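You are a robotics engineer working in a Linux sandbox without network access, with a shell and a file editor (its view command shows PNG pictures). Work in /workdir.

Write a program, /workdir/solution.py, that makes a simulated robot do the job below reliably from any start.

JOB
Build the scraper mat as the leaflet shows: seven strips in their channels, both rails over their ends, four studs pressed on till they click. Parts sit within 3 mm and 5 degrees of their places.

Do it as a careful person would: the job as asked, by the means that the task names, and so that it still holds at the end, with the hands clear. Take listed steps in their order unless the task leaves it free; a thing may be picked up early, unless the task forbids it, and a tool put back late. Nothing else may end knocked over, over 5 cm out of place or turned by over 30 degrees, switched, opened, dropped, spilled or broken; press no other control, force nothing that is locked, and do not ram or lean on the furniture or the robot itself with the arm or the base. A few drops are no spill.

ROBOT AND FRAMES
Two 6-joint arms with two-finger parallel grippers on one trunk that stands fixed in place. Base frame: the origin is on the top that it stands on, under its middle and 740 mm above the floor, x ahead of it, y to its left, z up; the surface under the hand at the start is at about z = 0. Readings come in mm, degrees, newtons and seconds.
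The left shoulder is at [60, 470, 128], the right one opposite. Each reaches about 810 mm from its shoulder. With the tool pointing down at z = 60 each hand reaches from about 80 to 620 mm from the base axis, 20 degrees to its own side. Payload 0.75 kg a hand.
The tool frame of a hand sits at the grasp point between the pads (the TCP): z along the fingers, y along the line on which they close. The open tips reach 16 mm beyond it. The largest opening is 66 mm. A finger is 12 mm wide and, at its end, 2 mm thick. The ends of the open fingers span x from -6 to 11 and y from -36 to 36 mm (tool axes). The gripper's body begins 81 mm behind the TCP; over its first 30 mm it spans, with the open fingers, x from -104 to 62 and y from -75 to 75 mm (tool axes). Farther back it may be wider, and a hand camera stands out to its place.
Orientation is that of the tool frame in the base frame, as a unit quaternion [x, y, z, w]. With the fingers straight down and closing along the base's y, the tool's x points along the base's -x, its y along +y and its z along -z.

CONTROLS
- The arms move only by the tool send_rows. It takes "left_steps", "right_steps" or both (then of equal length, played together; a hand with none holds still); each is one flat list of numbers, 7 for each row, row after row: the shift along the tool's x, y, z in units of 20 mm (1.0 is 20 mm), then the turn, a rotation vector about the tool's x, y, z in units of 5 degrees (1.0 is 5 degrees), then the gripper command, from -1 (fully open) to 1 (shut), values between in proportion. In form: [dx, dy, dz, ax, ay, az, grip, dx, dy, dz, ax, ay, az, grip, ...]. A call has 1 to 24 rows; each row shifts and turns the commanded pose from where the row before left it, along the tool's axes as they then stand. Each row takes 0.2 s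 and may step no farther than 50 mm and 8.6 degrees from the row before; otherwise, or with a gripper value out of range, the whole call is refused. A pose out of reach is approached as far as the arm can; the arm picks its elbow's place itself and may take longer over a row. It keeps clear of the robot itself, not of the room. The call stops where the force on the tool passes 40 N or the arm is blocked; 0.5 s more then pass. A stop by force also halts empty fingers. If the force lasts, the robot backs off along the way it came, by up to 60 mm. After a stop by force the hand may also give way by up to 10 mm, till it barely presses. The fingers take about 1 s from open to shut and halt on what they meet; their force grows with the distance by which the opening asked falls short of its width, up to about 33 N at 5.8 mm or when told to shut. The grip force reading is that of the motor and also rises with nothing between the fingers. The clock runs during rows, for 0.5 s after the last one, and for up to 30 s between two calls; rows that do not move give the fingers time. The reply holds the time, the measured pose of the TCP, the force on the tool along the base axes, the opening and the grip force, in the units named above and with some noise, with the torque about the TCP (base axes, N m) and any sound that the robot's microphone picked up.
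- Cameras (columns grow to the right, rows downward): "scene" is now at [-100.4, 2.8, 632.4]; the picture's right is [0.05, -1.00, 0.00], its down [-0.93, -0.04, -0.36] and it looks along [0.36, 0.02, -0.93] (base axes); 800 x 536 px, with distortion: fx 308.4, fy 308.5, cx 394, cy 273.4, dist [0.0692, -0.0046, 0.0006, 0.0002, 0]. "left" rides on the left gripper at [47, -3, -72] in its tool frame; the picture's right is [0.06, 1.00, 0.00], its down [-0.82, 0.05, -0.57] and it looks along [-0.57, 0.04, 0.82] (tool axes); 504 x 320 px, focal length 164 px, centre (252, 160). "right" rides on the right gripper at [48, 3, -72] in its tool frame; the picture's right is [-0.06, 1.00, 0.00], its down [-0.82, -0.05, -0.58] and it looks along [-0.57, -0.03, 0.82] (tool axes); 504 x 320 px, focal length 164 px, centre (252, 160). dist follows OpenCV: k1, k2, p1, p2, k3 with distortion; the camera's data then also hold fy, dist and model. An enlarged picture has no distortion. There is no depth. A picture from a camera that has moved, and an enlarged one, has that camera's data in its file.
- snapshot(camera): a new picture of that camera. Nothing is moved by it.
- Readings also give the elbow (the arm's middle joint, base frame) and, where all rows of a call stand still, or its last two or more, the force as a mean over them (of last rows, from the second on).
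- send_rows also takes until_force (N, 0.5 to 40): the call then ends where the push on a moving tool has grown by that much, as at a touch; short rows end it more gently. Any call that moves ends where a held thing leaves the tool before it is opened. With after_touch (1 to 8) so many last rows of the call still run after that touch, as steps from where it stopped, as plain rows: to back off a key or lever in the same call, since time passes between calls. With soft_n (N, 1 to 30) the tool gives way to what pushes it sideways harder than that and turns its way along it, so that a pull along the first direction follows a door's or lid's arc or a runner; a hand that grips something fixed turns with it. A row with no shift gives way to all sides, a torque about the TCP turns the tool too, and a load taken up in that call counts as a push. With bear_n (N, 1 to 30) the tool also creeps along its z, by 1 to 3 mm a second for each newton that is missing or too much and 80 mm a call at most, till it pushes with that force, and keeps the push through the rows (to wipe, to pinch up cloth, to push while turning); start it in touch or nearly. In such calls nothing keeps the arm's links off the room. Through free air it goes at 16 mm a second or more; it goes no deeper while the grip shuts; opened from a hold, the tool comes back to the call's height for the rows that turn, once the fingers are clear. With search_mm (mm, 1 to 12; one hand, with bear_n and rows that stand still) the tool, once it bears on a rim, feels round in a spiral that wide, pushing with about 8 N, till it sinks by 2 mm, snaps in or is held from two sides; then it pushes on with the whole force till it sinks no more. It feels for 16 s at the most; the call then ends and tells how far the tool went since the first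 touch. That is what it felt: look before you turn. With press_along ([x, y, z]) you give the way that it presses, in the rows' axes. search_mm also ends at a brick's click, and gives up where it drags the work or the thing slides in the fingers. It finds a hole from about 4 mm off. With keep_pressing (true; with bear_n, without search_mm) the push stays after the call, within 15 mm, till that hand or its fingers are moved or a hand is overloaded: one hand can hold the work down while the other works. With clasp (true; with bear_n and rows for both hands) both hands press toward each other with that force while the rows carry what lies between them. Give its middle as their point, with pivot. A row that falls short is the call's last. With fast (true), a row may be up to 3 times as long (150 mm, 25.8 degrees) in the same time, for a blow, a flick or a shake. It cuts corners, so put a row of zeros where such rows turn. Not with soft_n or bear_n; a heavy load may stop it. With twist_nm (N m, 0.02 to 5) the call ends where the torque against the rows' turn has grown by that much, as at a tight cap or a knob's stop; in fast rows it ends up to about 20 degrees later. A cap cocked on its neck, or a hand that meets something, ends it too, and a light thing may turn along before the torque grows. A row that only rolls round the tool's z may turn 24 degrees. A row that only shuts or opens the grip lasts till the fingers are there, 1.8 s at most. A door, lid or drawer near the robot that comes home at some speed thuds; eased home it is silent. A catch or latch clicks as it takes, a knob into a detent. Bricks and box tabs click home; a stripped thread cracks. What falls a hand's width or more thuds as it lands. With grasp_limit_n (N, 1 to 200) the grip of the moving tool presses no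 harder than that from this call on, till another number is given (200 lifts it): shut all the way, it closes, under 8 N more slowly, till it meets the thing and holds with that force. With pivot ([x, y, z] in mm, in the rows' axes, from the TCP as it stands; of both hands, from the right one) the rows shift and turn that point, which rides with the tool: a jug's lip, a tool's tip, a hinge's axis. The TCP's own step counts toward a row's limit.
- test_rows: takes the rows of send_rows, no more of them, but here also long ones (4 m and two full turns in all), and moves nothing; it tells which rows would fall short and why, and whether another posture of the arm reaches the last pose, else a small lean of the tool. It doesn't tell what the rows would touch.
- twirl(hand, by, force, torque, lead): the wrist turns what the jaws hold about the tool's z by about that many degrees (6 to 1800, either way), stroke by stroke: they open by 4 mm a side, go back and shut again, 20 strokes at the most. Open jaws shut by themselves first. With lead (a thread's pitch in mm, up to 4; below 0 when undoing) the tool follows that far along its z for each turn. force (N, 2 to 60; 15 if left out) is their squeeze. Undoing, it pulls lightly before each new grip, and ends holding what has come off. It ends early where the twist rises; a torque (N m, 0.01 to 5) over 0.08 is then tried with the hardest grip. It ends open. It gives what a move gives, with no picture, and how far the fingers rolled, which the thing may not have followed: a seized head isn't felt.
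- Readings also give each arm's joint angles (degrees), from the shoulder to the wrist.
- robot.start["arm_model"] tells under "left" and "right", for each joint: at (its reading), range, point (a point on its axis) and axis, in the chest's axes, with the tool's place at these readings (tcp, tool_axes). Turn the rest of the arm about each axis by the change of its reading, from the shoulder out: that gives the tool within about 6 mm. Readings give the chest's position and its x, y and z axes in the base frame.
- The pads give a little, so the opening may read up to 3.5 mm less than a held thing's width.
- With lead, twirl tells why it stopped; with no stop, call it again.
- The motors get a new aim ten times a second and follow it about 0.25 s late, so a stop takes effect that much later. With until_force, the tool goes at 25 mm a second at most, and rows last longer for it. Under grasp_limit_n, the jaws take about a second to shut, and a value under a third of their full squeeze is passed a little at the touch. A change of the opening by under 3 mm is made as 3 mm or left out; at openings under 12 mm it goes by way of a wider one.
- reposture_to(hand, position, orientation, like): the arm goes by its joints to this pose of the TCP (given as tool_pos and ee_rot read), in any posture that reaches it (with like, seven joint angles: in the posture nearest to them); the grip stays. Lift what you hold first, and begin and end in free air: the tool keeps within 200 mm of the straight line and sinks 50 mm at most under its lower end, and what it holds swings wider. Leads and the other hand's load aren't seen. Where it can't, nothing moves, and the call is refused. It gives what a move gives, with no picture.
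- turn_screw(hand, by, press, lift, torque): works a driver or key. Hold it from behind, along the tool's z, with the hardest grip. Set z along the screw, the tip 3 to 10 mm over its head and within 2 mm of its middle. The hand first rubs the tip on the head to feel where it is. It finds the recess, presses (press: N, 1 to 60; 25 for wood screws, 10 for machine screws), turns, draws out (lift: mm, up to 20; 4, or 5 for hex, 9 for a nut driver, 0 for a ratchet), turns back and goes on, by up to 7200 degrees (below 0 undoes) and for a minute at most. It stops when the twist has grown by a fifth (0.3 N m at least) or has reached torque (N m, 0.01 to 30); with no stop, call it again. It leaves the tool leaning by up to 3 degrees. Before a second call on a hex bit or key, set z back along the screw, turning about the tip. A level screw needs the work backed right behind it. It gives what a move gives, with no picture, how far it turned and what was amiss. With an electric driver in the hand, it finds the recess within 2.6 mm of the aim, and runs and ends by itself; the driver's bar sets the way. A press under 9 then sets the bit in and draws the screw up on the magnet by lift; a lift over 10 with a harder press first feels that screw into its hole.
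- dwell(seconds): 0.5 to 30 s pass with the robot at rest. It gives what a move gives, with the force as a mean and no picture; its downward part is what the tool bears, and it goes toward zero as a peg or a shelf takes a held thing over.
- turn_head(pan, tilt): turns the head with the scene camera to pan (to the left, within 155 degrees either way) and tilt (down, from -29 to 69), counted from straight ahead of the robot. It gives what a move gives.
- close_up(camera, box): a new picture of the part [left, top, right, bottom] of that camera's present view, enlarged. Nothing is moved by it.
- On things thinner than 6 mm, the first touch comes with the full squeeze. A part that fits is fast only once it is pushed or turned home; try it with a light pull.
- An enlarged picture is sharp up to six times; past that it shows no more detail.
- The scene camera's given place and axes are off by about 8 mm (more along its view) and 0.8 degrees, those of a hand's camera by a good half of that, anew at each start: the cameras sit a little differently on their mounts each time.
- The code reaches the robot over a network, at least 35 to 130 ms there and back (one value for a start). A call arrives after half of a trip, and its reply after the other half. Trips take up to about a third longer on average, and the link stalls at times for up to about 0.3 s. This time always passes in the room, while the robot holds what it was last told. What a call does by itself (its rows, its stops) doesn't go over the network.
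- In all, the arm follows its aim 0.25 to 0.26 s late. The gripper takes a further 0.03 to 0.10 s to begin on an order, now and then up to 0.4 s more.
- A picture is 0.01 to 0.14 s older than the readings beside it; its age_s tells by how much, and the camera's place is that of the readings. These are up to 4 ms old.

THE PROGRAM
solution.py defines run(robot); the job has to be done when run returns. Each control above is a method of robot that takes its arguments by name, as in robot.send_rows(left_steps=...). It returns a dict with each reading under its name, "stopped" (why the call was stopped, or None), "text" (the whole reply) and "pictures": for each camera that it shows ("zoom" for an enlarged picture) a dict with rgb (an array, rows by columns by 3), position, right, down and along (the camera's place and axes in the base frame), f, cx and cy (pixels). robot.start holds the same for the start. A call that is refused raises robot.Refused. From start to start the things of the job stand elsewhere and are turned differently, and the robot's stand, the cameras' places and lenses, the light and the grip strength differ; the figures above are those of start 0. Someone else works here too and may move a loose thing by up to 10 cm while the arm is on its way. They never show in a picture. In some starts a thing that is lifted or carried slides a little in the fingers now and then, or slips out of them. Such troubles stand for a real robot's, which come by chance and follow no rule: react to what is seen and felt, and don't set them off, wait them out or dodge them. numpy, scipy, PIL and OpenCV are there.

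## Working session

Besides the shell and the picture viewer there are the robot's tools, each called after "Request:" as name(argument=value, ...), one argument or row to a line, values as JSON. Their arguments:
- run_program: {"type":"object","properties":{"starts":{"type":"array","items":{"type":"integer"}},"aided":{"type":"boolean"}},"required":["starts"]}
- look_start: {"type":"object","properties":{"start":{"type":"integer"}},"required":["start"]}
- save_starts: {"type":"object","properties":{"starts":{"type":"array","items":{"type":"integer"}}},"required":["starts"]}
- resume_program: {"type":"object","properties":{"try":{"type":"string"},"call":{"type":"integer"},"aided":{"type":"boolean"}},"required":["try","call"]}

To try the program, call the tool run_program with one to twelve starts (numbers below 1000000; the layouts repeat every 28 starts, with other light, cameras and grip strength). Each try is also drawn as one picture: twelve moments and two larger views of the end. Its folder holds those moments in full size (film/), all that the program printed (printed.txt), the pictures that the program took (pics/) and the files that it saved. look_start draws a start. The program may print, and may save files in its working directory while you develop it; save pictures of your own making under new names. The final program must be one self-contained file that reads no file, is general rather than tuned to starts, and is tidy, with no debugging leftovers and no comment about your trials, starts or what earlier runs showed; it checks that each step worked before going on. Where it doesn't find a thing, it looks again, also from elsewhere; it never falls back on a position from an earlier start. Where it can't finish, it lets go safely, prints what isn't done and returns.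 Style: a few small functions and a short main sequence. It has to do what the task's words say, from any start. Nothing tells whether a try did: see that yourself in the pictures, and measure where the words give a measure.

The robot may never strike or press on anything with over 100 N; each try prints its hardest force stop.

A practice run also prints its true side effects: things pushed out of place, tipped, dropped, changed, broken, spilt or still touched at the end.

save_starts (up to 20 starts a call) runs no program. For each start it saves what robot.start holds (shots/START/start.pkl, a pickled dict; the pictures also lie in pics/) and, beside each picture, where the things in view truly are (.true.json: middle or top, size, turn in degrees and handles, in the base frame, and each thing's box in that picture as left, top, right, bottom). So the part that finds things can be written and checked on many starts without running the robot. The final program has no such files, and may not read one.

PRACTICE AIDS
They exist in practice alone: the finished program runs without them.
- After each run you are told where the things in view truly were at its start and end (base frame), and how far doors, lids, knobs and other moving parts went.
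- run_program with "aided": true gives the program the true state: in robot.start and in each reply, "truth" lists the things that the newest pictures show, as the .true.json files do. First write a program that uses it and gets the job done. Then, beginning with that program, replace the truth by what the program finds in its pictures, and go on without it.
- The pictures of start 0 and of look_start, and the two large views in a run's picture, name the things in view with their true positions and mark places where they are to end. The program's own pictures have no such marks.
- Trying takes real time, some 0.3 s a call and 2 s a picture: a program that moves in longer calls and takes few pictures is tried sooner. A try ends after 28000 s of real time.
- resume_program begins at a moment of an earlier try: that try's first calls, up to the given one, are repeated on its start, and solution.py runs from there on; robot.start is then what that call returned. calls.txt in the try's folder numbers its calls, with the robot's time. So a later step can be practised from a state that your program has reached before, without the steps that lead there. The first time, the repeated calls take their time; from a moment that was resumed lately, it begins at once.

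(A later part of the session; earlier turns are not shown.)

Request:
run_program(
  starts=[111,112,113,114,115,116,117,118,119,120,121,122],
)

```text
start 111: the program ran to its end; ended at 32 s after 47 calls; force stops 0; side effects: none; picture: runs/017_start111/film.png
truly, at the start (base frame, mm): grey felt strip middle [337.0, -251.0, 11.0], turned -92.0 degrees; black brush strip middle [350.0, 199.0, 11.0], turned -89.0 degrees; red felt strip middle [326.0, 308.0, 11.0], turned -91.0 degrees; green felt strip middle [446.0, -482.0, 11.0], turned -110.0 degrees; red felt strip middle [346.0, -198.0, 11.0], turned -88.0 degrees; black brush strip middle [420.0, 383.0, 11.0], turned 91.0 degrees; grey felt strip middle [339.0, 248.0, 11.0], turned -90.0 degrees; locking rail middle [388.0, 515.0, 4.0], turned 1.0 degrees; locking rail middle [523.0, -334.0, 4.0], turned 179.0 degrees; yellow press stud middle [332.0, -380.0, 6.0], turned -89.0 degrees; yellow press stud middle [177.0, -270.0, 6.0], turned -32.0 degrees; yellow press stud middle [297.0, -308.0, 6.0], turned -46.0 degrees; yellow press stud middle [190.0, -334.0, 6.0], turned 36.0 degrees
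truly, at the end (base frame, mm): grey felt strip middle [337.0, -251.0, 11.0], turned -92.0 degrees; black brush strip middle [350.0, 199.0, 11.0], turned -89.0 degrees; red felt strip middle [326.0, 308.0, 11.0], turned -91.0 degrees; green felt strip middle [423.0, -492.0, 12.0], turned 68.0 degrees; red felt strip middle [346.0, -198.0, 11.0], turned -88.0 degrees; black brush strip middle [420.0, 383.0, 11.0], turned 91.0 degrees; grey felt strip middle [339.0, 248.0, 11.0], turned -90.0 degrees; locking rail middle [388.0, 515.0, 4.0], turned 1.0 degrees; locking rail middle [523.0, -334.0, 4.0], turned 179.0 degrees; yellow press stud middle [332.0, -380.0, 6.0], turned -89.0 degrees; yellow press stud middle [177.0, -270.0, 6.0], turned -32.0 degrees; yellow press stud middle [297.0, -308.0, 6.0], turned -46.0 degrees; yellow press stud middle [190.0, -334.0, 6.0], turned 36.0 degrees
green: stopped in row 4 (right hand): the held thing left the tool; the commanded pose is now the measured one; trying again
Not done from the green on: it isn't to be found

start 112: the program ran to its end; ended at 692 s after 592 calls; force stops 2, the hardest at 42 N; side effects: none; picture: runs/017_start112/film.png
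truly, at the start (base frame, mm): grey felt strip middle [260.0, -206.0, 11.0], turned -95.0 degrees; black brush strip middle [333.0, 242.0, 11.0], turned -92.0 degrees; red felt strip middle [254.0, 373.0, 11.0], turned -91.0 degrees; green felt strip middle [249.0, -296.0, 11.0], turned -86.0 degrees; red felt strip middle [189.0, -147.0, 11.0], turned 95.0 degrees; black brush strip middle [290.0, 415.0, 11.0], turned -90.0 degrees; grey felt strip middle [393.0, 316.0, 11.0], turned 95.0 degrees; locking rail middle [402.0, 476.0, 4.0], turned 1.0 degrees; locking rail middle [318.0, -382.0, 4.0], turned 179.0 degrees; yellow press stud middle [447.0, -157.0, 6.0], turned -105.0 degrees; yellow press stud middle [511.0, -267.0, 6.0], turned -166.0 degrees; yellow press stud middle [-4.0, -198.0, 6.0], turned 75.0 degrees; yellow press stud middle [453.0, -252.0, 6.0], turned -100.0 degrees; rubber mat bed middle [295.0, 50.0, 14.0], turned -90.0 degrees; leaflet middle [579.0, 50.0, 133.0], turned -90.0 degrees
truly, at the end (base frame, mm): grey felt strip middle [294.0, -56.0, 16.0], turned -91.0 degrees; black brush strip middle [294.0, -19.0, 16.0], turned -90.0 degrees; red felt strip middle [295.0, 89.0, 16.0], turned -90.0 degrees; green felt strip middle [295.0, 53.0, 16.0], turned -90.0 degrees; red felt strip middle [295.0, 16.0, 16.0], turned 89.0 degrees; black brush strip middle [295.0, 125.0, 16.0], turned -91.0 degrees; grey felt strip middle [296.0, 161.0, 16.0], turned 90.0 degrees; locking rail middle [403.0, 51.0, 16.0], turned -91.0 degrees; locking rail middle [187.0, 54.0, 16.0], turned -91.0 degrees; yellow press stud middle [180.0, -73.0, 29.0], turned -19.0 degrees; yellow press stud middle [188.0, 192.0, 26.0], turned -69.0 degrees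; yellow press stud middle [404.0, 190.0, 26.0], turned 93.0 degrees; yellow press stud middle [401.0, -86.0, 26.0], turned -61.0 degrees
grey: the grey is no longer there; trying again
stud: the stud doesn't click; trying again
Not done from the stud on: it isn't to be found

start 113: the program ran to its end; ended at 398 s after 353 calls; force stops 0; side effects: none; picture: runs/017_start113/film.png
truly, at the start (base frame, mm): grey felt strip middle [396.0, -258.0, 11.0], turned -86.0 degrees; black brush strip middle [324.0, 231.0, 11.0], turned -83.0 degrees; red felt strip middle [368.0, 558.0, 11.0], turned 111.0 degrees; green felt strip middle [293.0, -355.0, 11.0], turned -92.0 degrees; red felt strip middle [273.0, -192.0, 11.0], turned -88.0 degrees; black brush strip middle [340.0, 372.0, 11.0], turned -93.0 degrees; grey felt strip middle [361.0, 300.0, 11.0], turned -96.0 degrees; locking rail middle [352.0, 436.0, 4.0], turned -176.0 degrees; locking rail middle [320.0, -474.0, 4.0], turned -16.0 degrees; yellow press stud middle [123.0, -142.0, 6.0], turned -44.0 degrees; yellow press stud middle [588.0, -341.0, 6.0], turned 33.0 degrees; yellow press stud middle [448.0, -195.0, 6.0], turned 63.0 degrees; yellow press stud middle [209.0, -264.0, 6.0], turned 37.0 degrees; rubber mat bed middle [345.0, 0.0, 14.0], turned -90.0 degrees; leaflet middle [606.0, 48.0, 133.0], turned -87.0 degrees
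truly, at the end (base frame, mm): grey felt strip middle [345.0, -108.0, 16.0], turned -90.0 degrees; black brush strip middle [346.0, -72.0, 16.0], turned 90.0 degrees; red felt strip middle [346.0, 36.0, 16.0], turned 90.0 degrees; green felt strip middle [346.0, 1.0, 16.0], turned -90.0 degrees; red felt strip middle [346.0, -36.0, 16.0], turned -90.0 degrees; black brush strip middle [346.0, 73.0, 16.0], turned -90.0 degrees; grey felt strip middle [346.0, 109.0, 16.0], turned -90.0 degrees; locking rail middle [453.0, 0.0, 16.0], turned 90.0 degrees; locking rail middle [233.0, 1.0, 27.0], turned 90.0 degrees; yellow press stud middle [123.0, -142.0, 6.0], turned -44.0 degrees; yellow press stud middle [588.0, -341.0, 6.0], turned 33.0 degrees; yellow press stud middle [448.0, -195.0, 6.0], turned 63.0 degrees; yellow press stud middle [209.0, -264.0, 6.0], turned 37.0 degrees
Not done from the rail on: it isn't to be found

start 114: the program ran to its end; ended at 715 s after 613 calls; force stops 2, the hardest at 40 N; side effects: none; picture: runs/017_start114/film.png
truly, at the start (base frame, mm): grey felt strip middle [311.0, -154.0, 11.0], turned -96.0 degrees; black brush strip middle [337.0, 301.0, 11.0], turned -93.0 degrees; red felt strip middle [443.0, 417.0, 11.0], turned -91.0 degrees; green felt strip middle [343.0, -212.0, 11.0], turned -88.0 degrees; red felt strip middle [323.0, -83.0, 11.0], turned -89.0 degrees; black brush strip middle [320.0, 505.0, 11.0], turned -89.0 degrees; grey felt strip middle [259.0, 353.0, 11.0], turned -91.0 degrees; locking rail middle [364.0, 601.0, 4.0], turned -14.0 degrees; locking rail middle [379.0, -330.0, 4.0], turned 178.0 degrees; yellow press stud middle [357.0, -269.0, 6.0], turned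 -121.0 degrees; yellow press stud middle [537.0, -198.0, 6.0], turned 10.0 degrees; yellow press stud middle [461.0, -160.0, 6.0], turned 55.0 degrees; yellow press stud middle [164.0, -160.0, 6.0], turned 114.0 degrees; rubber mat bed middle [345.0, 100.0, 14.0], turned -90.0 degrees; leaflet middle [595.0, 123.0, 133.0], turned -91.0 degrees
truly, at the end (base frame, mm): grey felt strip middle [345.0, -6.0, 16.0], turned -90.0 degrees; black brush strip middle [345.0, 30.0, 16.0], turned -90.0 degrees; red felt strip middle [345.0, 137.0, 16.0], turned -90.0 degrees; green felt strip middle [345.0, 101.0, 16.0], turned 90.0 degrees; red felt strip middle [345.0, 66.0, 16.0], turned 90.0 degrees; black brush strip middle [345.0, 173.0, 16.0], turned -90.0 degrees; grey felt strip middle [345.0, 209.0, 16.0], turned -90.0 degrees; locking rail middle [452.0, 101.0, 16.0], turned -90.0 degrees; locking rail middle [236.0, 101.0, 16.0], turned -90.0 degrees; yellow press stud middle [237.0, 240.0, 26.0], turned -59.0 degrees; yellow press stud middle [237.0, -36.0, 26.0], turned 42.0 degrees; yellow press stud middle [453.0, -36.0, 26.0], turned 72.0 degrees; yellow press stud middle [453.0, 240.0, 26.0], turned 156.0 degrees
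green: the green is no longer there; trying again

start 115: the program ran to its end; ended at 167 s after 152 calls; force stops 0; side effects: none; picture: runs/017_start115/film.png
truly, at the start (base frame, mm): grey felt strip middle [332.0, -203.0, 11.0], turned -93.0 degrees; black brush strip middle [228.0, 234.0, 11.0], turned -90.0 degrees; red felt strip middle [315.0, 359.0, 11.0], turned -89.0 degrees; green felt strip middle [340.0, -260.0, 11.0], turned -90.0 degrees; red felt strip middle [281.0, -138.0, 11.0], turned -86.0 degrees; black brush strip middle [362.0, 414.0, 11.0], turned -89.0 degrees; grey felt strip middle [413.0, 303.0, 11.0], turned -86.0 degrees; locking rail middle [364.0, 544.0, 4.0], turned -146.0 degrees; locking rail middle [445.0, -325.0, 4.0], turned -2.0 degrees; yellow press stud middle [574.0, -240.0, 6.0], turned -2.0 degrees; yellow press stud middle [89.0, -231.0, 6.0], turned -138.0 degrees; yellow press stud middle [177.0, -392.0, 6.0], turned -156.0 degrees; yellow press stud middle [503.0, -20.0, 6.0], turned 161.0 degrees; rubber mat bed middle [345.0, 50.0, 14.0], turned -90.0 degrees; leaflet middle [629.0, 50.0, 133.0], turned -90.0 degrees
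truly, at the end (base frame, mm): grey felt strip middle [332.0, -203.0, 11.0], turned -93.0 degrees; black brush strip middle [228.0, 234.0, 11.0], turned -90.0 degrees; red felt strip middle [346.0, 86.0, 16.0], turned -90.0 degrees; green felt strip middle [346.0, 50.0, 16.0], turned -90.0 degrees; red felt strip middle [345.0, 14.0, 16.0], turned 90.0 degrees; black brush strip middle [362.0, 414.0, 11.0], turned -89.0 degrees; grey felt strip middle [413.0, 303.0, 11.0], turned -86.0 degrees; locking rail middle [364.0, 544.0, 4.0], turned -146.0 degrees; locking rail middle [445.0, -325.0, 4.0], turned -2.0 degrees; yellow press stud middle [574.0, -240.0, 6.0], turned -2.0 degrees; yellow press stud middle [89.0, -231.0, 6.0], turned -138.0 degrees; yellow press stud middle [177.0, -392.0, 6.0], turned -156.0 degrees; yellow press stud middle [503.0, -20.0, 6.0], turned 161.0 degrees
red: stopped in row 1 (left hand): the held thing left the tool; the commanded pose is now the measured one; trying again
red: the red is no longer there; trying again
Not done from the red on: it isn't to be found

start 116: the program ran to its end; ended at 871 s after 698 calls; force stops 2, the hardest at 41 N; side effects: none; picture: runs/017_start116/film.png
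truly, at the start (base frame, mm): grey felt strip middle [365.0, -111.0, 11.0], turned -85.0 degrees; black brush strip middle [315.0, 291.0, 11.0], turned -88.0 degrees; red felt strip middle [340.0, 410.0, 11.0], turned -90.0 degrees; green felt strip middle [339.0, -220.0, 11.0], turned -84.0 degrees; red felt strip middle [122.0, -172.0, 11.0], turned 38.0 degrees; black brush strip middle [349.0, 472.0, 11.0], turned -88.0 degrees; grey felt strip middle [334.0, 355.0, 11.0], turned -96.0 degrees; locking rail middle [374.0, 595.0, 4.0], turned -31.0 degrees; locking rail middle [416.0, -297.0, 4.0], turned 2.0 degrees; yellow press stud middle [127.0, 50.0, 6.0], turned -147.0 degrees; yellow press stud middle [605.0, -134.0, 6.0], turned -41.0 degrees; yellow press stud middle [485.0, -181.0, 6.0], turned -4.0 degrees; yellow press stud middle [307.0, -428.0, 6.0], turned 159.0 degrees; rubber mat bed middle [345.0, 100.0, 14.0], turned -90.0 degrees; leaflet middle [608.0, 215.0, 133.0], turned -85.0 degrees
truly, at the end (base frame, mm): grey felt strip middle [344.0, -7.0, 16.0], turned -90.0 degrees; black brush strip middle [345.0, 30.0, 16.0], turned -90.0 degrees; red felt strip middle [345.0, 138.0, 16.0], turned -90.0 degrees; green felt strip middle [345.0, 102.0, 16.0], turned 90.0 degrees; red felt strip middle [346.0, 65.0, 16.0], turned 90.0 degrees; black brush strip middle [345.0, 174.0, 16.0], turned -90.0 degrees; grey felt strip middle [345.0, 210.0, 16.0], turned -90.0 degrees; locking rail middle [453.0, 101.0, 16.0], turned -90.0 degrees; locking rail middle [237.0, 102.0, 16.0], turned 90.0 degrees; yellow press stud middle [453.0, 239.0, 26.0], turned -128.0 degrees; yellow press stud middle [453.0, -37.0, 26.0], turned -18.0 degrees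; yellow press stud middle [248.0, 191.0, 30.0], turned -55.0 degrees; yellow press stud middle [237.0, 240.0, 26.0], turned -102.0 degrees; leaflet middle [608.0, 215.0, 133.0], turned -85.0 degrees
grey: stopped in row 5 (right hand): the held thing left the tool; the commanded pose is now the measured one; trying again
stud: the hand's camera doesn't show what it should; trying again
stud: stopped in row 8 (right hand): the held thing left the tool; the commanded pose is now the measured one; trying again
stud: the stud is no longer there; trying again
stud: the stud doesn't click; trying again
Not done from the stud on: it isn't to be found

start 117: the program ran to its end; ended at 725 s after 619 calls; force stops 0; side effects: none; picture: runs/017_start117/film.png
truly, at the start (base frame, mm): grey felt strip middle [167.0, -145.0, 11.0], turned 92.0 degrees; black brush strip middle [349.0, 300.0, 11.0], turned -89.0 degrees; red felt strip middle [358.0, 452.0, 11.0], turned -94.0 degrees; green felt strip middle [449.0, -178.0, 11.0], turned -111.0 degrees; red felt strip middle [186.0, -89.0, 11.0], turned 93.0 degrees; black brush strip middle [330.0, 534.0, 11.0], turned -79.0 degrees; grey felt strip middle [408.0, 359.0, 11.0], turned -85.0 degrees; locking rail middle [437.0, 655.0, 4.0], turned 0.0 degrees; locking rail middle [364.0, -335.0, 4.0], turned 1.0 degrees; yellow press stud middle [329.0, -271.0, 6.0], turned -33.0 degrees; yellow press stud middle [184.0, 27.0, 6.0], turned -146.0 degrees; yellow press stud middle [269.0, -284.0, 6.0], turned 15.0 degrees; yellow press stud middle [500.0, -262.0, 6.0], turned -105.0 degrees; rubber mat bed middle [345.0, 100.0, 14.0], turned -90.0 degrees; leaflet middle [605.0, 103.0,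 133.0], turned -91.0 degrees
truly, at the end (base frame, mm): grey felt strip middle [345.0, -5.0, 16.0], turned 90.0 degrees; black brush strip middle [345.0, 31.0, 16.0], turned -90.0 degrees; red felt strip middle [344.0, 139.0, 16.0], turned -90.0 degrees; green felt strip middle [344.0, 103.0, 16.0], turned 90.0 degrees; red felt strip middle [344.0, 68.0, 16.0], turned 90.0 degrees; black brush strip middle [344.0, 176.0, 16.0], turned -90.0 degrees; grey felt strip middle [343.0, 212.0, 16.0], turned -90.0 degrees; locking rail middle [452.0, 104.0, 16.0], turned -90.0 degrees; locking rail middle [236.0, 103.0, 16.0], turned 90.0 degrees; yellow press stud middle [235.0, 241.0, 26.0], turned 25.0 degrees; yellow press stud middle [451.0, 242.0, 26.0], turned -123.0 degrees; yellow press stud middle [452.0, -34.0, 26.0], turned 17.0 degrees; yellow press stud middle [236.0, -35.0, 26.0], turned -82.0 degrees
red: stopped in row 6 (left hand): the held thing left the tool; the commanded pose is now the measured one; trying again
grey: stopped in row 1 (left hand): the held thing left the tool; the commanded pose is now the measured one; trying again

start 118: the program ran to its end; ended at 597 s after 471 calls; force stops 0; side effects: none; picture: runs/017_start118/film.png
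truly, at the start (base frame, mm): grey felt strip middle [505.0, -273.0, 11.0], turned -81.0 degrees; black brush strip middle [288.0, 296.0, 11.0], turned -87.0 degrees; red felt strip middle [459.0, 409.0, 11.0], turned -93.0 degrees; green felt strip middle [241.0, -187.0, 11.0], turned -69.0 degrees; red felt strip middle [354.0, -86.0, 11.0], turned -88.0 degrees; black brush strip middle [315.0, 485.0, 11.0], turned -86.0 degrees; grey felt strip middle [397.0, 352.0, 11.0], turned -93.0 degrees; locking rail middle [437.0, 604.0, 4.0], turned -25.0 degrees; locking rail middle [518.0, -376.0, 4.0], turned 179.0 degrees; yellow press stud middle [277.0, -320.0, 6.0], turned -61.0 degrees; yellow press stud middle [96.0, -151.0, 6.0], turned 59.0 degrees; yellow press stud middle [410.0, -197.0, 6.0], turned 26.0 degrees; yellow press stud middle [154.0, -279.0, 6.0], turned 95.0 degrees; rubber mat bed middle [345.0, 100.0, 14.0], turned -90.0 degrees; leaflet middle [602.0, 74.0, 133.0], turned -88.0 degrees
truly, at the end (base frame, mm): grey felt strip middle [346.0, -6.0, 16.0], turned -90.0 degrees; black brush strip middle [346.0, 174.0, 16.0], turned -90.0 degrees; red felt strip middle [346.0, 138.0, 16.0], turned -90.0 degrees; green felt strip middle [346.0, 102.0, 16.0], turned 90.0 degrees; red felt strip middle [345.0, 66.0, 16.0], turned 90.0 degrees; black brush strip middle [345.0, 30.0, 16.0], turned -90.0 degrees; grey felt strip middle [346.0, 210.0, 16.0], turned -90.0 degrees; locking rail middle [454.0, 102.0, 16.0], turned -90.0 degrees; locking rail middle [237.0, 102.0, 16.0], turned -90.0 degrees; yellow press stud middle [277.0, -320.0, 6.0], turned -61.0 degrees; yellow press stud middle [453.0, 240.0, 26.0], turned 99.0 degrees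; yellow press stud middle [410.0, -197.0, 6.0], turned 26.0 degrees; yellow press stud middle [154.0, -279.0, 6.0], turned 95.0 degrees
brush: stopped in row 8 (left hand): the held thing left the tool; the commanded pose is now the measured one; trying again
stud: the hand's camera doesn't show what it should; trying again
stud: the hand's camera doesn't show what it should; trying again
stud: the hand's camera doesn't show what it should; trying again
stud: the hand's camera doesn't show what it should; trying again
stud: the hand's camera doesn't show what it should; trying again
stud: the hand's camera doesn't show what it should; trying again
stud: the hand's camera doesn't show what it should; trying again
Not done from the stud on: it doesn't go into its place

start 119: the program ran to its end; ended at 685 s after 590 calls; force stops 0; side effects: none; picture: runs/017_start119/film.png
truly, at the start (base frame, mm): grey felt strip middle [322.0, -149.0, 11.0], turned -93.0 degrees; black brush strip middle [301.0, 285.0, 11.0], turned -87.0 degrees; red felt strip middle [357.0, 415.0, 11.0], turned -89.0 degrees; green felt strip middle [486.0, -200.0, 11.0], turned 179.0 degrees; red felt strip middle [340.0, -100.0, 11.0], turned -90.0 degrees; black brush strip middle [383.0, 475.0, 11.0], turned -97.0 degrees; grey felt strip middle [457.0, 360.0, 11.0], turned -84.0 degrees; locking rail middle [299.0, 585.0, 4.0], turned -14.0 degrees; locking rail middle [432.0, -437.0, 4.0], turned -28.0 degrees; yellow press stud middle [246.0, -210.0, 6.0], turned -14.0 degrees; yellow press stud middle [152.0, -11.0, 6.0], turned 83.0 degrees; yellow press stud middle [166.0, -212.0, 6.0], turned -6.0 degrees; yellow press stud middle [320.0, -215.0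, 6.0], turned 13.0 degrees; rubber mat bed middle [345.0, 100.0, 14.0], turned -90.0 degrees; leaflet middle [622.0, 87.0, 133.0], turned -89.0 degrees
truly, at the end (base frame, mm): grey felt strip middle [345.0, -5.0, 16.0], turned -90.0 degrees; black brush strip middle [345.0, 31.0, 16.0], turned -90.0 degrees; red felt strip middle [345.0, 139.0, 16.0], turned -90.0 degrees; green felt strip middle [345.0, 103.0, 16.0], turned -90.0 degrees; red felt strip middle [345.0, 67.0, 16.0], turned 90.0 degrees; black brush strip middle [345.0, 175.0, 16.0], turned -90.0 degrees; grey felt strip middle [344.0, 211.0, 16.0], turned -90.0 degrees; locking rail middle [452.0, 103.0, 16.0], turned -90.0 degrees; locking rail middle [236.0, 103.0, 16.0], turned 90.0 degrees; yellow press stud middle [453.0, -35.0, 26.0], turned -34.0 degrees; yellow press stud middle [452.0, 241.0, 26.0], turned 101.0 degrees; yellow press stud middle [237.0, -36.0, 26.0], turned -7.0 degrees; yellow press stud middle [236.0, 240.0, 26.0], turned 73.0 degrees
rail: stopped in row 6 (right hand): the held thing left the tool; the commanded pose is now the measured one; trying again

start 120: the program ran to its end; ended at 651 s after 519 calls; force stops 2, the hardest at 42 N; side effects: none; picture: runs/017_start120/film.png
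truly, at the start (base frame, mm): grey felt strip middle [377.0, -186.0, 11.0], turned -71.0 degrees; black brush strip middle [318.0, 308.0, 11.0], turned -88.0 degrees; red felt strip middle [358.0, 419.0, 11.0], turned -90.0 degrees; green felt strip middle [68.0, -202.0, 11.0], turned -175.0 degrees; red felt strip middle [365.0, -91.0, 11.0], turned -97.0 degrees; black brush strip middle [303.0, 491.0, 11.0], turned -73.0 degrees; grey felt strip middle [353.0, 374.0, 11.0], turned -87.0 degrees; locking rail middle [501.0, 592.0, 4.0], turned -1.0 degrees; locking rail middle [360.0, -325.0, 4.0], turned 0.0 degrees; yellow press stud middle [211.0, -140.0, 6.0], turned -79.0 degrees; yellow press stud middle [330.0, -278.0, 6.0], turned -3.0 degrees; yellow press stud middle [530.0, -280.0, 6.0], turned -117.0 degrees; yellow press stud middle [420.0, -430.0, 6.0], turned 50.0 degrees; rubber mat bed middle [345.0, 100.0, 14.0], turned -90.0 degrees; leaflet middle [611.0, 213.0, 133.0], turned -94.0 degrees
truly, at the end (base frame, mm): grey felt strip middle [346.0, -6.0, 16.0], turned -90.0 degrees; black brush strip middle [346.0, 31.0, 16.0], turned -90.0 degrees; red felt strip middle [346.0, 138.0, 16.0], turned -90.0 degrees; green felt strip middle [346.0, 103.0, 16.0], turned -90.0 degrees; red felt strip middle [346.0, 67.0, 16.0], turned 90.0 degrees; black brush strip middle [345.0, 175.0, 16.0], turned -90.0 degrees; grey felt strip middle [346.0, 211.0, 16.0], turned -90.0 degrees; locking rail middle [454.0, 103.0, 16.0], turned -90.0 degrees; locking rail middle [237.0, 102.0, 16.0], turned 90.0 degrees; yellow press stud middle [468.0, 243.0, 26.0], turned -29.0 degrees; yellow press stud middle [330.0, -278.0, 6.0], turned -3.0 degrees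; yellow press stud middle [530.0, -280.0, 6.0], turned -117.0 degrees; yellow press stud middle [420.0, -430.0, 6.0], turned 50.0 degrees
stud: the stud doesn't click; trying again
stud: the stud is no longer there; trying again
stud: the stud is no longer there; trying again
stud: the stud is no longer there; trying again
stud: the stud is no longer there; trying again
stud: the stud is no longer there; trying again
stud: the stud is no longer there; trying again
Not done from the stud on: it doesn't go into its place

start 121: the program ran to its end; ended at 1086 s after 805 calls; force stops 2, the hardest at 40 N; side effects: none; picture: runs/017_start121/film.png
truly, at the start (base frame, mm): grey felt strip middle [317.0, -251.0, 11.0], turned -87.0 degrees; black brush strip middle [355.0, 180.0, 11.0], turned -88.0 degrees; red felt strip middle [380.0, 309.0, 11.0], turned -87.0 degrees; green felt strip middle [167.0, -319.0, 11.0], turned -90.0 degrees; red felt strip middle [331.0, -185.0, 11.0], turned -91.0 degrees; black brush strip middle [359.0, 375.0, 11.0], turned -84.0 degrees; grey felt strip middle [335.0, 244.0, 11.0], turned -88.0 degrees; locking rail middle [332.0, 490.0, 4.0], turned 23.0 degrees; locking rail middle [470.0, -427.0, 4.0], turned -39.0 degrees; yellow press stud middle [40.0, -89.0, 6.0], turned -104.0 degrees; yellow press stud middle [613.0, -207.0, 6.0], turned 170.0 degrees; yellow press stud middle [604.0, -262.0, 6.0], turned 102.0 degrees; yellow press stud middle [135.0, -270.0, 6.0], turned -160.0 degrees; rubber mat bed middle [345.0, 0.0, 14.0], turned -90.0 degrees
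truly, at the end (base frame, mm): grey felt strip middle [347.0, -108.0, 16.0], turned -90.0 degrees; black brush strip middle [347.0, -72.0, 16.0], turned 90.0 degrees; red felt strip middle [346.0, 36.0, 16.0], turned -90.0 degrees; green felt strip middle [346.0, 0.0, 16.0], turned -90.0 degrees; red felt strip middle [346.0, -36.0, 16.0], turned -90.0 degrees; black brush strip middle [345.0, 72.0, 16.0], turned -90.0 degrees; grey felt strip middle [346.0, 108.0, 16.0], turned -90.0 degrees; locking rail middle [454.0, 0.0, 16.0], turned 90.0 degrees; locking rail middle [238.0, 0.0, 16.0], turned 90.0 degrees; yellow press stud middle [482.0, -138.0, 10.0], turned -173.0 degrees; yellow press stud middle [615.0, -207.0, 6.0], turned 140.0 degrees; yellow press stud middle [237.0, 138.0, 26.0], turned 162.0 degrees; yellow press stud middle [453.0, 138.0, 26.0], turned -123.0 degrees
green: the green is no longer there; trying again
brush: stopped in row 1 (left hand): the held thing left the tool; the commanded pose is now the measured one; trying again
stud: the part doesn't show in the fingers; trying again
stud: the hand's camera doesn't show what it should; trying again
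stud: the hand's camera doesn't show what it should; trying again
stud: the hand's camera doesn't show what it should; trying again
stud: the hand's camera doesn't show what it should; trying again
stud: the hand's camera doesn't show what it should; trying again
stud: the hand's camera doesn't show what it should; trying again
Not done from the stud on: it doesn't go into its place

start 122: the program ran to its end; ended at 332 s after 296 calls; force stops 0; side effects: none; picture: runs/017_start122/film.png
truly, at the start (base frame, mm): grey felt strip middle [354.0, -148.0, 11.0], turned -88.0 degrees; black brush strip middle [348.0, 306.0, 11.0], turned -88.0 degrees; red felt strip middle [327.0, 418.0, 11.0], turned -99.0 degrees; green felt strip middle [315.0, -214.0, 11.0], turned -92.0 degrees; red felt strip middle [501.0, -95.0, 11.0], turned 0.0 degrees; black brush strip middle [326.0, 504.0, 11.0], turned 88.0 degrees; grey felt strip middle [317.0, 358.0, 11.0], turned -90.0 degrees; locking rail middle [296.0, 625.0, 4.0], turned -151.0 degrees; locking rail middle [379.0, -319.0, 4.0], turned 1.0 degrees; yellow press stud middle [577.0, -149.0, 6.0], turned 173.0 degrees; yellow press stud middle [96.0, 6.0, 6.0], turned 15.0 degrees; yellow press stud middle [169.0, -61.0, 6.0], turned -76.0 degrees; yellow press stud middle [386.0, -266.0, 6.0], turned -140.0 degrees; rubber mat bed middle [345.0, 100.0, 14.0], turned -90.0 degrees; leaflet middle [629.0, 100.0, 133.0], turned -90.0 degrees
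truly, at the end (base frame, mm): grey felt strip middle [345.0, -3.0, 19.0], turned 90.0 degrees; black brush strip middle [344.0, 31.0, 16.0], turned -90.0 degrees; red felt strip middle [345.0, 139.0, 16.0], turned -90.0 degrees; green felt strip middle [345.0, 102.0, 16.0], turned 90.0 degrees; red felt strip middle [345.0, 67.0, 16.0], turned 90.0 degrees; black brush strip middle [345.0, 175.0, 16.0], turned 90.0 degrees; grey felt strip middle [345.0, 211.0, 16.0], turned -90.0 degrees; locking rail middle [296.0, 625.0, 4.0], turned -151.0 degrees; locking rail middle [379.0, -319.0, 4.0], turned 1.0 degrees; yellow press stud middle [577.0, -149.0, 6.0], turned 173.0 degrees; yellow press stud middle [96.0, 6.0, 6.0], turned 15.0 degrees; yellow press stud middle [169.0, -61.0, 6.0], turned -76.0 degrees; yellow press stud middle [386.0, -266.0, 6.0], turned -140.0 degrees
grey: stopped in row 9 (right hand): the held thing left the tool; the commanded pose is now the measured one; trying again
Not done from the grey on: it isn't to be found
```

```bash
cd /workdir; ls; wc -l src/*; cat build.sh; ls dev; cat src/a_geom.py
```

```text
build.sh
dev
pics
runs
shots
solution.py
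src
src_v1
src_v2
start0
  276 src/a_geom.py
  141 src/b_find.py
  298 src/c_arm.py
   90 src/d_plan.py
  272 src/e_job.py
 1077 total
cat src/a_geom.py src/b_find.py src/c_arm.py src/d_plan.py src/e_job.py dev/hook.py > solution.py; echo "FIRST=${1:-0}" >> solution.py
dbg.py
e1.py
e2.py
e3.py
e4.py
e5.py
e6.py
hook.py
kin.py
layouts.py
mont.py
plot.py
rp.py
sum.sh
t1.py
t2.py
t3.py
t4.py
t5.py
t6.py
t7.py
t8.py
vis.py
"""Builds the scraper mat: seven strips, two rails, four press studs.

Lengths are in mm and angles in degrees; poses are 4 x 4 matrices. The arms' own readings are
only rough, so every grasp and every fit is guided by outlines of the parts seen in the pictures.
"""
from contextlib import suppress
from dataclasses import dataclass
from functools import cache
from itertools import product

import cv2
import numpy as np
from scipy import ndimage
from scipy.spatial.transform import Rotation

inv, norm = np.linalg.inv, np.linalg.norm


# ---------------------------------------------------------------- poses

def pose(x=0.0, y=0.0, z=0.0, rx=0.0, ry=0.0, rz=0.0):
    """The pose with this place and rotation vector."""
    T = np.eye(4)
    T[:3, :3] = Rotation.from_rotvec([rx, ry, rz], degrees=True).as_matrix()
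    T[:3, 3] = x, y, z
    return T


def six(T):
    """Place and rotation vector of a pose."""
    return np.r_[T[:3, 3], Rotation.from_matrix(T[:3, :3]).as_rotvec(degrees=True)]


def frame(axes, place):
    T = pose(*place)
    T[:3, :3] = Rotation.from_matrix(np.transpose(axes)).as_matrix()
    return T


def apply(T, points):
    return np.asarray(points) @ T[:3, :3].T + T[:3, 3]


def heading(T):
    return np.degrees(np.arctan2(T[1, 0], T[0, 0]))


def level(T, z=0.0):
    """The pose laid flat at this height."""
    return pose(T[0, 3], T[1, 3], z, rz=heading(T))


DOWN = np.diag([-1.0, 1.0, -1.0, 1.0])


# ---------------------------------------------------------------- shapes

# Brightness, redness and blueness from the logarithms of red, green and blue.
TINTS = np.array([[1 / 3, 1 / 3, 1 / 3], [1, -1, 0], [-0.5, -0.5, 1]])
# How the inside of an outline differs from the outside in these.
DARK, LIGHT, METAL, SHINY, YELLOW, RED, GREEN, SLATE, BLACK = range(9)
LOOKS = np.array([[-1, 0, 0], [2.3, 0, 0], [0, 0, 3], [1.5, 0, 3], [0, 0, -0.5], [0, 0.4, 0], [0, -0.8, 0],
                  [-0.6, 0, 3], [-0.2, 0, 0]]) @ TINTS


def edge(a, b, top, foot, look, step=4.0):
    """Outline points from a to b, the inside on their left: x, y, top, foot, normal, look."""
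    a, b = np.array(a, float), np.array(b, float)
    n = max(1, int(norm(b - a) / step))
    dx, dy = (b - a) / norm(b - a)
    return np.c_[np.linspace(a, b, 2 * n + 1)[1::2], np.tile([top, foot, dy, -dx, look], (n, 1))]


def rectangle(x, y, top, foot, sides, ends, step=4.0):
    """Its sides along x, and more densely its ends."""
    return np.vstack([rows for s in (1, -1) for rows in (
        edge((s * (x - 1), s * y), (s * (1 - x), s * y), top, foot, sides, step),
        edge((s * x, s * (2 - y)), (s * x, s * (y - 2)), top, foot, ends, step / 2))])


def circle(radius, top, foot, look, n=32):
    a = np.linspace(0, 2 * np.pi, n, endpoint=False)
    c, s = np.cos(a), np.sin(a)
    return np.c_[radius * c, radius * s, np.tile([top, foot], (n, 1)), c, s, np.full(n, look)]


def block(x, y, z0, z1, at=(0, 0)):
    """A solid as the half-spaces n . p <= d that bound it."""
    return np.c_[np.vstack([np.eye(3), -np.eye(3)]), [x + at[0], y + at[1], z1, x - at[0], y - at[1], -z0]]


def drum(radius, top, at=(0, 0)):
    sides = circle(0, 0, 0, 0, 12)[:, 4:6]
    return np.vstack([np.c_[sides, np.zeros(12), radius + sides @ at], [0, 0, 1, top], [0, 0, -1, 0]])


def finger_solids(gap):
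    """The fingers in the hand's frame, which lies midway between their tips."""
    return [np.array([[0, -s, 0, 1.2 - gap / 2], [0, 0, 1, 1.2], [1, 0, 0.37, 6.2], [-1, 0, 0.37, 6.2],
                      [0, s, 0.5, gap / 2 + 3], [0, 0, -1, 70]]) for s in (1, -1)]


def finger_edges(gap):
    lines = [((10.2, 13, -26.7), (5.4, 2.6, -2.7), 14), ((3, 0.2, 0), (-4, 0.2, 0), 6),
             ((-6.1, 0.3, -3.7), (-18.7, 3.8, -38.7), 14)]
    rows = np.vstack([np.c_[np.linspace(a, b, n), np.tile(np.subtract(b, a), (n, 1)), np.full(n, BLACK)]
                      for a, b, n in lines]) + [0, gap / 2, 0, 0, 0, 0, 0]
    return np.vstack([rows, rows * [1, -1, 1, -1, 1, -1, 1]])


CHANNEL_FLOOR, BED_TOP, RAIL_TOP, PIN_TOP = 5.0, 12.0, 20.0, 27.0
PITCH, PIN_X, PIN_Y = 36.0, 109.0, 138.0
STRIPS = ("green", "red", "brush", "grey")
PINS = [(x, y) for y in (PIN_Y, -PIN_Y) for x in (PIN_X, -PIN_X)]
SOLIDS = {"bed": [block(125, 150, 0, 10.5)] + [block(3, 3, 0, PIN_TOP, pin) for pin in PINS],
          "robot": [drum(52, 30), drum(26, 160)] + [drum(radius, top, (60, y)) for y in (470, -470)
                                                    for radius, top in ((102, 22), (68, 80), (45, 160))],
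          "rail": [block(150, 16, 0, 8)],
          "stud": [drum(9.3, 11.5)],
          "leaflet": [np.vstack([block(190, 210, 0, 270), [-0.91, 0, 0.42, 0]])],
          **{kind: [block(115, 12, 0, 6), block(88.7, 10.9, 6, 21.2)] for kind in STRIPS}}


@cache
def outline(kind, on_bed=False):
    """The edges by which a thing is known; its long axis is x, its underside z = 0."""
    metal = SHINY if on_bed else METAL
    if kind == "bed":
        rim = rectangle(115.8, 12.6, 12, 12, LIGHT, LIGHT, 8) * [1, 1, 1, 1, -1, -1, 1]
        return np.vstack([rectangle(125, 149.8, 12, 2.2, DARK, DARK)]
                         + [rim + [0, PITCH * k, 0, 0, 0, 0, 0] for k in range(-3, 4)])
    if kind == "leaflet":
        return np.vstack([edge((0, 205), (0, -205), 0, 0, METAL, 10)] + [
            edge((0.46 * z - 2 * s, -210 * s), (0.46 * z + 2 * s, -210 * s), z, z, METAL)
            for s in (1, -1) for z in range(4, 100, 6)])
    if kind == "rail":
        holes = [circle(3.7, 8, 8, DARK, 12) + [x, 0, 0, 0, 0, 0, 0] for x in (PIN_Y, -PIN_Y)]
        return np.vstack([rectangle(150.2, 16.1, 8, 8, metal, metal), *holes])
    if kind == "stud":
        return circle(9.55, 10.9, 0.8, YELLOW)
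    tabs = rectangle(115.2, 12, 6, 6, metal, metal, 3)
    pile = rectangle(88.7, *((10.7, 20.8, 6.4) if kind == "brush" else (11.1, 21.1, 7.3)),
                     {"red": RED, "green": GREEN}.get(kind, SLATE), DARK)
    if on_bed:
        pile = pile[pile[:, 6] != SLATE]      # dark sides hardly show against the bed
    return np.vstack([pile, tabs[abs(tabs[:, 0]) > 92]])


@dataclass(eq=False)
class Thing:
    kind: str
    pose: np.ndarray
    on_bed: bool = False

    def solids(self):
        return [(self.pose, planes) for planes in SOLIDS[self.kind]]

    def edges(self, eye):
        """Points, outward normals and looks of the outline as it shows from that eye."""
        rows = outline(self.kind, self.on_bed)
        facing = ((apply(inv(self.pose), eye)[:2] - rows[:, :2]) * rows[:, 4:6]).sum(1) > 0
        points = np.c_[rows[:, :2], np.where(facing, rows[:, 3], rows[:, 2])]
        normals = np.c_[rows[:, 4:6], np.zeros(len(rows))] @ self.pose[:3, :3].T
        return np.c_[apply(self.pose, points), np.cross(self.pose[:3, 2], normals), rows[:, 6]]


def hidden(eye, points, solids):
    """Which points lie behind one of the solids."""
    covered = np.zeros(len(points), bool)
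    for T, planes in solids:
        start = apply(inv(T), eye)
        rays = apply(inv(T), points) - start
        rate = rays @ planes[:, :3].T + 1e-9
        cross = (planes[:, 3] - 0.5 - planes[:, :3] @ start) / rate
        enter = np.where(rate < 0, cross, 0).max(1)
        leave = np.where(rate > 0, cross, 1).min(1)
        covered |= enter < np.minimum(leave, 1 - 0.5 / norm(rays, axis=1))
    return covered


def clearance(points, things):
    """About how far each point is from the nearest of the things; negative inside one."""
    return np.min([(apply(inv(T), points) @ planes[:, :3].T - planes[:, 3]).max(-1)
                   for thing in things for T, planes in thing.solids()], 0)


# ---------------------------------------------------------------- pictures

class View:
    """One undistorted picture, with the pose of its camera."""

    def __init__(self, picture, camera_pose=None, solids=()):
        self.rgb = picture["rgb"].astype(np.float32)
        self.f, self.centre = picture["f"], np.array([picture["cx"] - 0.5, picture["cy"] - 0.5])
        self.given = frame([picture[k] for k in ("right", "down", "along")], picture["position"])
        self.pose = self.given if camera_pose is None else camera_pose
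        self.solids = list(solids)      # what is in the way: the fingers

    def project(self, points):
        c = apply(inv(self.pose), points)
        return self.centre + self.f * c[..., :2] / np.maximum(c[..., 2:], 1e-3)

    def shows(self, points, margin=4):
        uv = self.project(points)
        return ((uv > margin) & (uv < np.array(self.rgb.shape[1::-1]) - 1 - margin)).all(-1)

    def sample(self, uv):
        uv = uv.astype(np.float32)
        return 8 + cv2.remap(self.rgb, uv[..., 0], uv[..., 1], cv2.INTER_LINEAR, borderMode=cv2.BORDER_REPLICATE)

    def edges(self, things, others=()):
        """The edges of the things that nothing hides in this picture."""
        eye = self.pose[:3, 3]
        rows = np.vstack([thing.edges(eye) for thing in things])
        rows = rows[self.shows(rows[:, :3])]
        strips = [thing for thing in others if thing.on_bed and thing.kind in STRIPS]
        if strips:      # the rim of a filled channel no longer shows
            rows = rows[(rows[:, 6] != LIGHT) | (clearance(rows[:, :3], strips) > 3)]
        solids = self.solids + [s for thing in {*things, *others} for s in thing.solids()]
        return rows[~hidden(eye, rows[:, :3], solids)]


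def probe(view, edges, pivot, reach):
    """Searches across each edge. Gives how far a move about the pivot shifts it in the picture,
    and for each shift (half pixels from -reach to reach) the nearest step in the picture."""
    points = edges[:, :3]
    uv = view.project(points)
    along = view.project(points + 0.01 * edges[:, 3:6]) - uv
    along /= norm(along, axis=1, keepdims=True)
    outward = along[:, ::-1] * [-1, 1]
    rates = np.stack([((view.project(apply(pivot @ pose(*step) @ inv(pivot), points)) - uv) * outward).sum(1)
                      for step in 0.01 * np.eye(6)], 1) / 0.01
    shifts = np.arange(-reach, reach + 0.1, 0.5)
    profile = sum(view.sample((uv + t * along)[:, None] + shifts[:, None] * outward[:, None])
                  for t in (-2.4, -1.2, 0, 1.2, 2.4))
    slope = (-2 * ndimage.gaussian_filter1d(profile, 1.6, 1, order=1, mode="nearest")
             / ndimage.gaussian_filter1d(profile, 7, 1, mode="nearest") * LOOKS[edges[:, 6:].astype(int)]).sum(2)
    before, after = np.roll(slope, 1, 1), np.roll(slope, -1, 1)
    peak = (slope > 0.035) & (slope > before) & (slope >= after)
    peak &= slope > 0.45 * ndimage.maximum_filter1d(slope, 17)
    peak[:, [0, -1]] = False
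    place = shifts + 0.25 * (after - before) / np.maximum(2 * slope - before - after, 1e-6)
    row, column = ndimage.distance_transform_edt(~peak, sampling=[1e3, 1], return_indices=True)[1]
    return rates, np.where(row == np.arange(len(uv))[:, None], place[row, column], 1e3)


def align(sightings, pivot, spread, tries=1):
    """Moves edges till they match their pictures.

    sightings are pairs of a view and its edges; spread is how far they may be off, along and
    about the pivot's axes. Gives the move, the shares of the edges across the pivot's x and y
    that match, and how sure the move is.
    """
    sightings = [(view, edges) for view, edges in sightings if len(edges)]
    stiffness = np.diag(1 / np.square(spread))
    if not sightings:
        return np.eye(4), np.zeros(2), stiffness
    total = np.zeros(6)
    for reach, widths, count in ((40, (10, 7, 5, 4, 3, 2, 2), tries), (8, (2.5, 2, 1.5), 1), (5, (1.5, 1.2, 1.2), 1)):
        move = pivot @ pose(*total) @ inv(pivot)
        found = [probe(view, np.c_[apply(move, e[:, :3]), e[:, 3:6] @ move[:3, :3].T, e[:, 6]],
                       pivot @ pose(*total), reach) for view, e in sightings]
        rates, nearest = (np.vstack(parts) for parts in zip(*found))
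        steps = np.random.default_rng(0).normal(size=(count, 6)) * spread
        steps[0] = 0
        for width in widths:
            shift = steps @ rates.T
            miss = nearest[np.arange(len(rates)), np.clip(np.round(2 * (shift + reach)), 0, 4 * reach).astype(int)] - shift
            weight = 1 / (1 + (miss / width) ** 2) ** 2
            firm = (weight[:, None] * rates.T) @ rates / (4 * width ** 2) + stiffness
            pull = (weight * miss) @ rates / (4 * width ** 2) - (total + steps) @ stiffness
            steps += np.linalg.solve(firm, pull[..., None])[..., 0]
        best = np.argmax(np.sqrt(weight).sum(1) - 2 * np.square((total + steps) / spread).sum(1))
        total = six(pose(*total) @ pose(*steps[best]))
    telling = abs(rates[:, :2]) + 1e-4
    return pivot @ pose(*total) @ inv(pivot), (abs(miss[0]) < 1.5) @ telling / telling.sum(0), firm[0]
```

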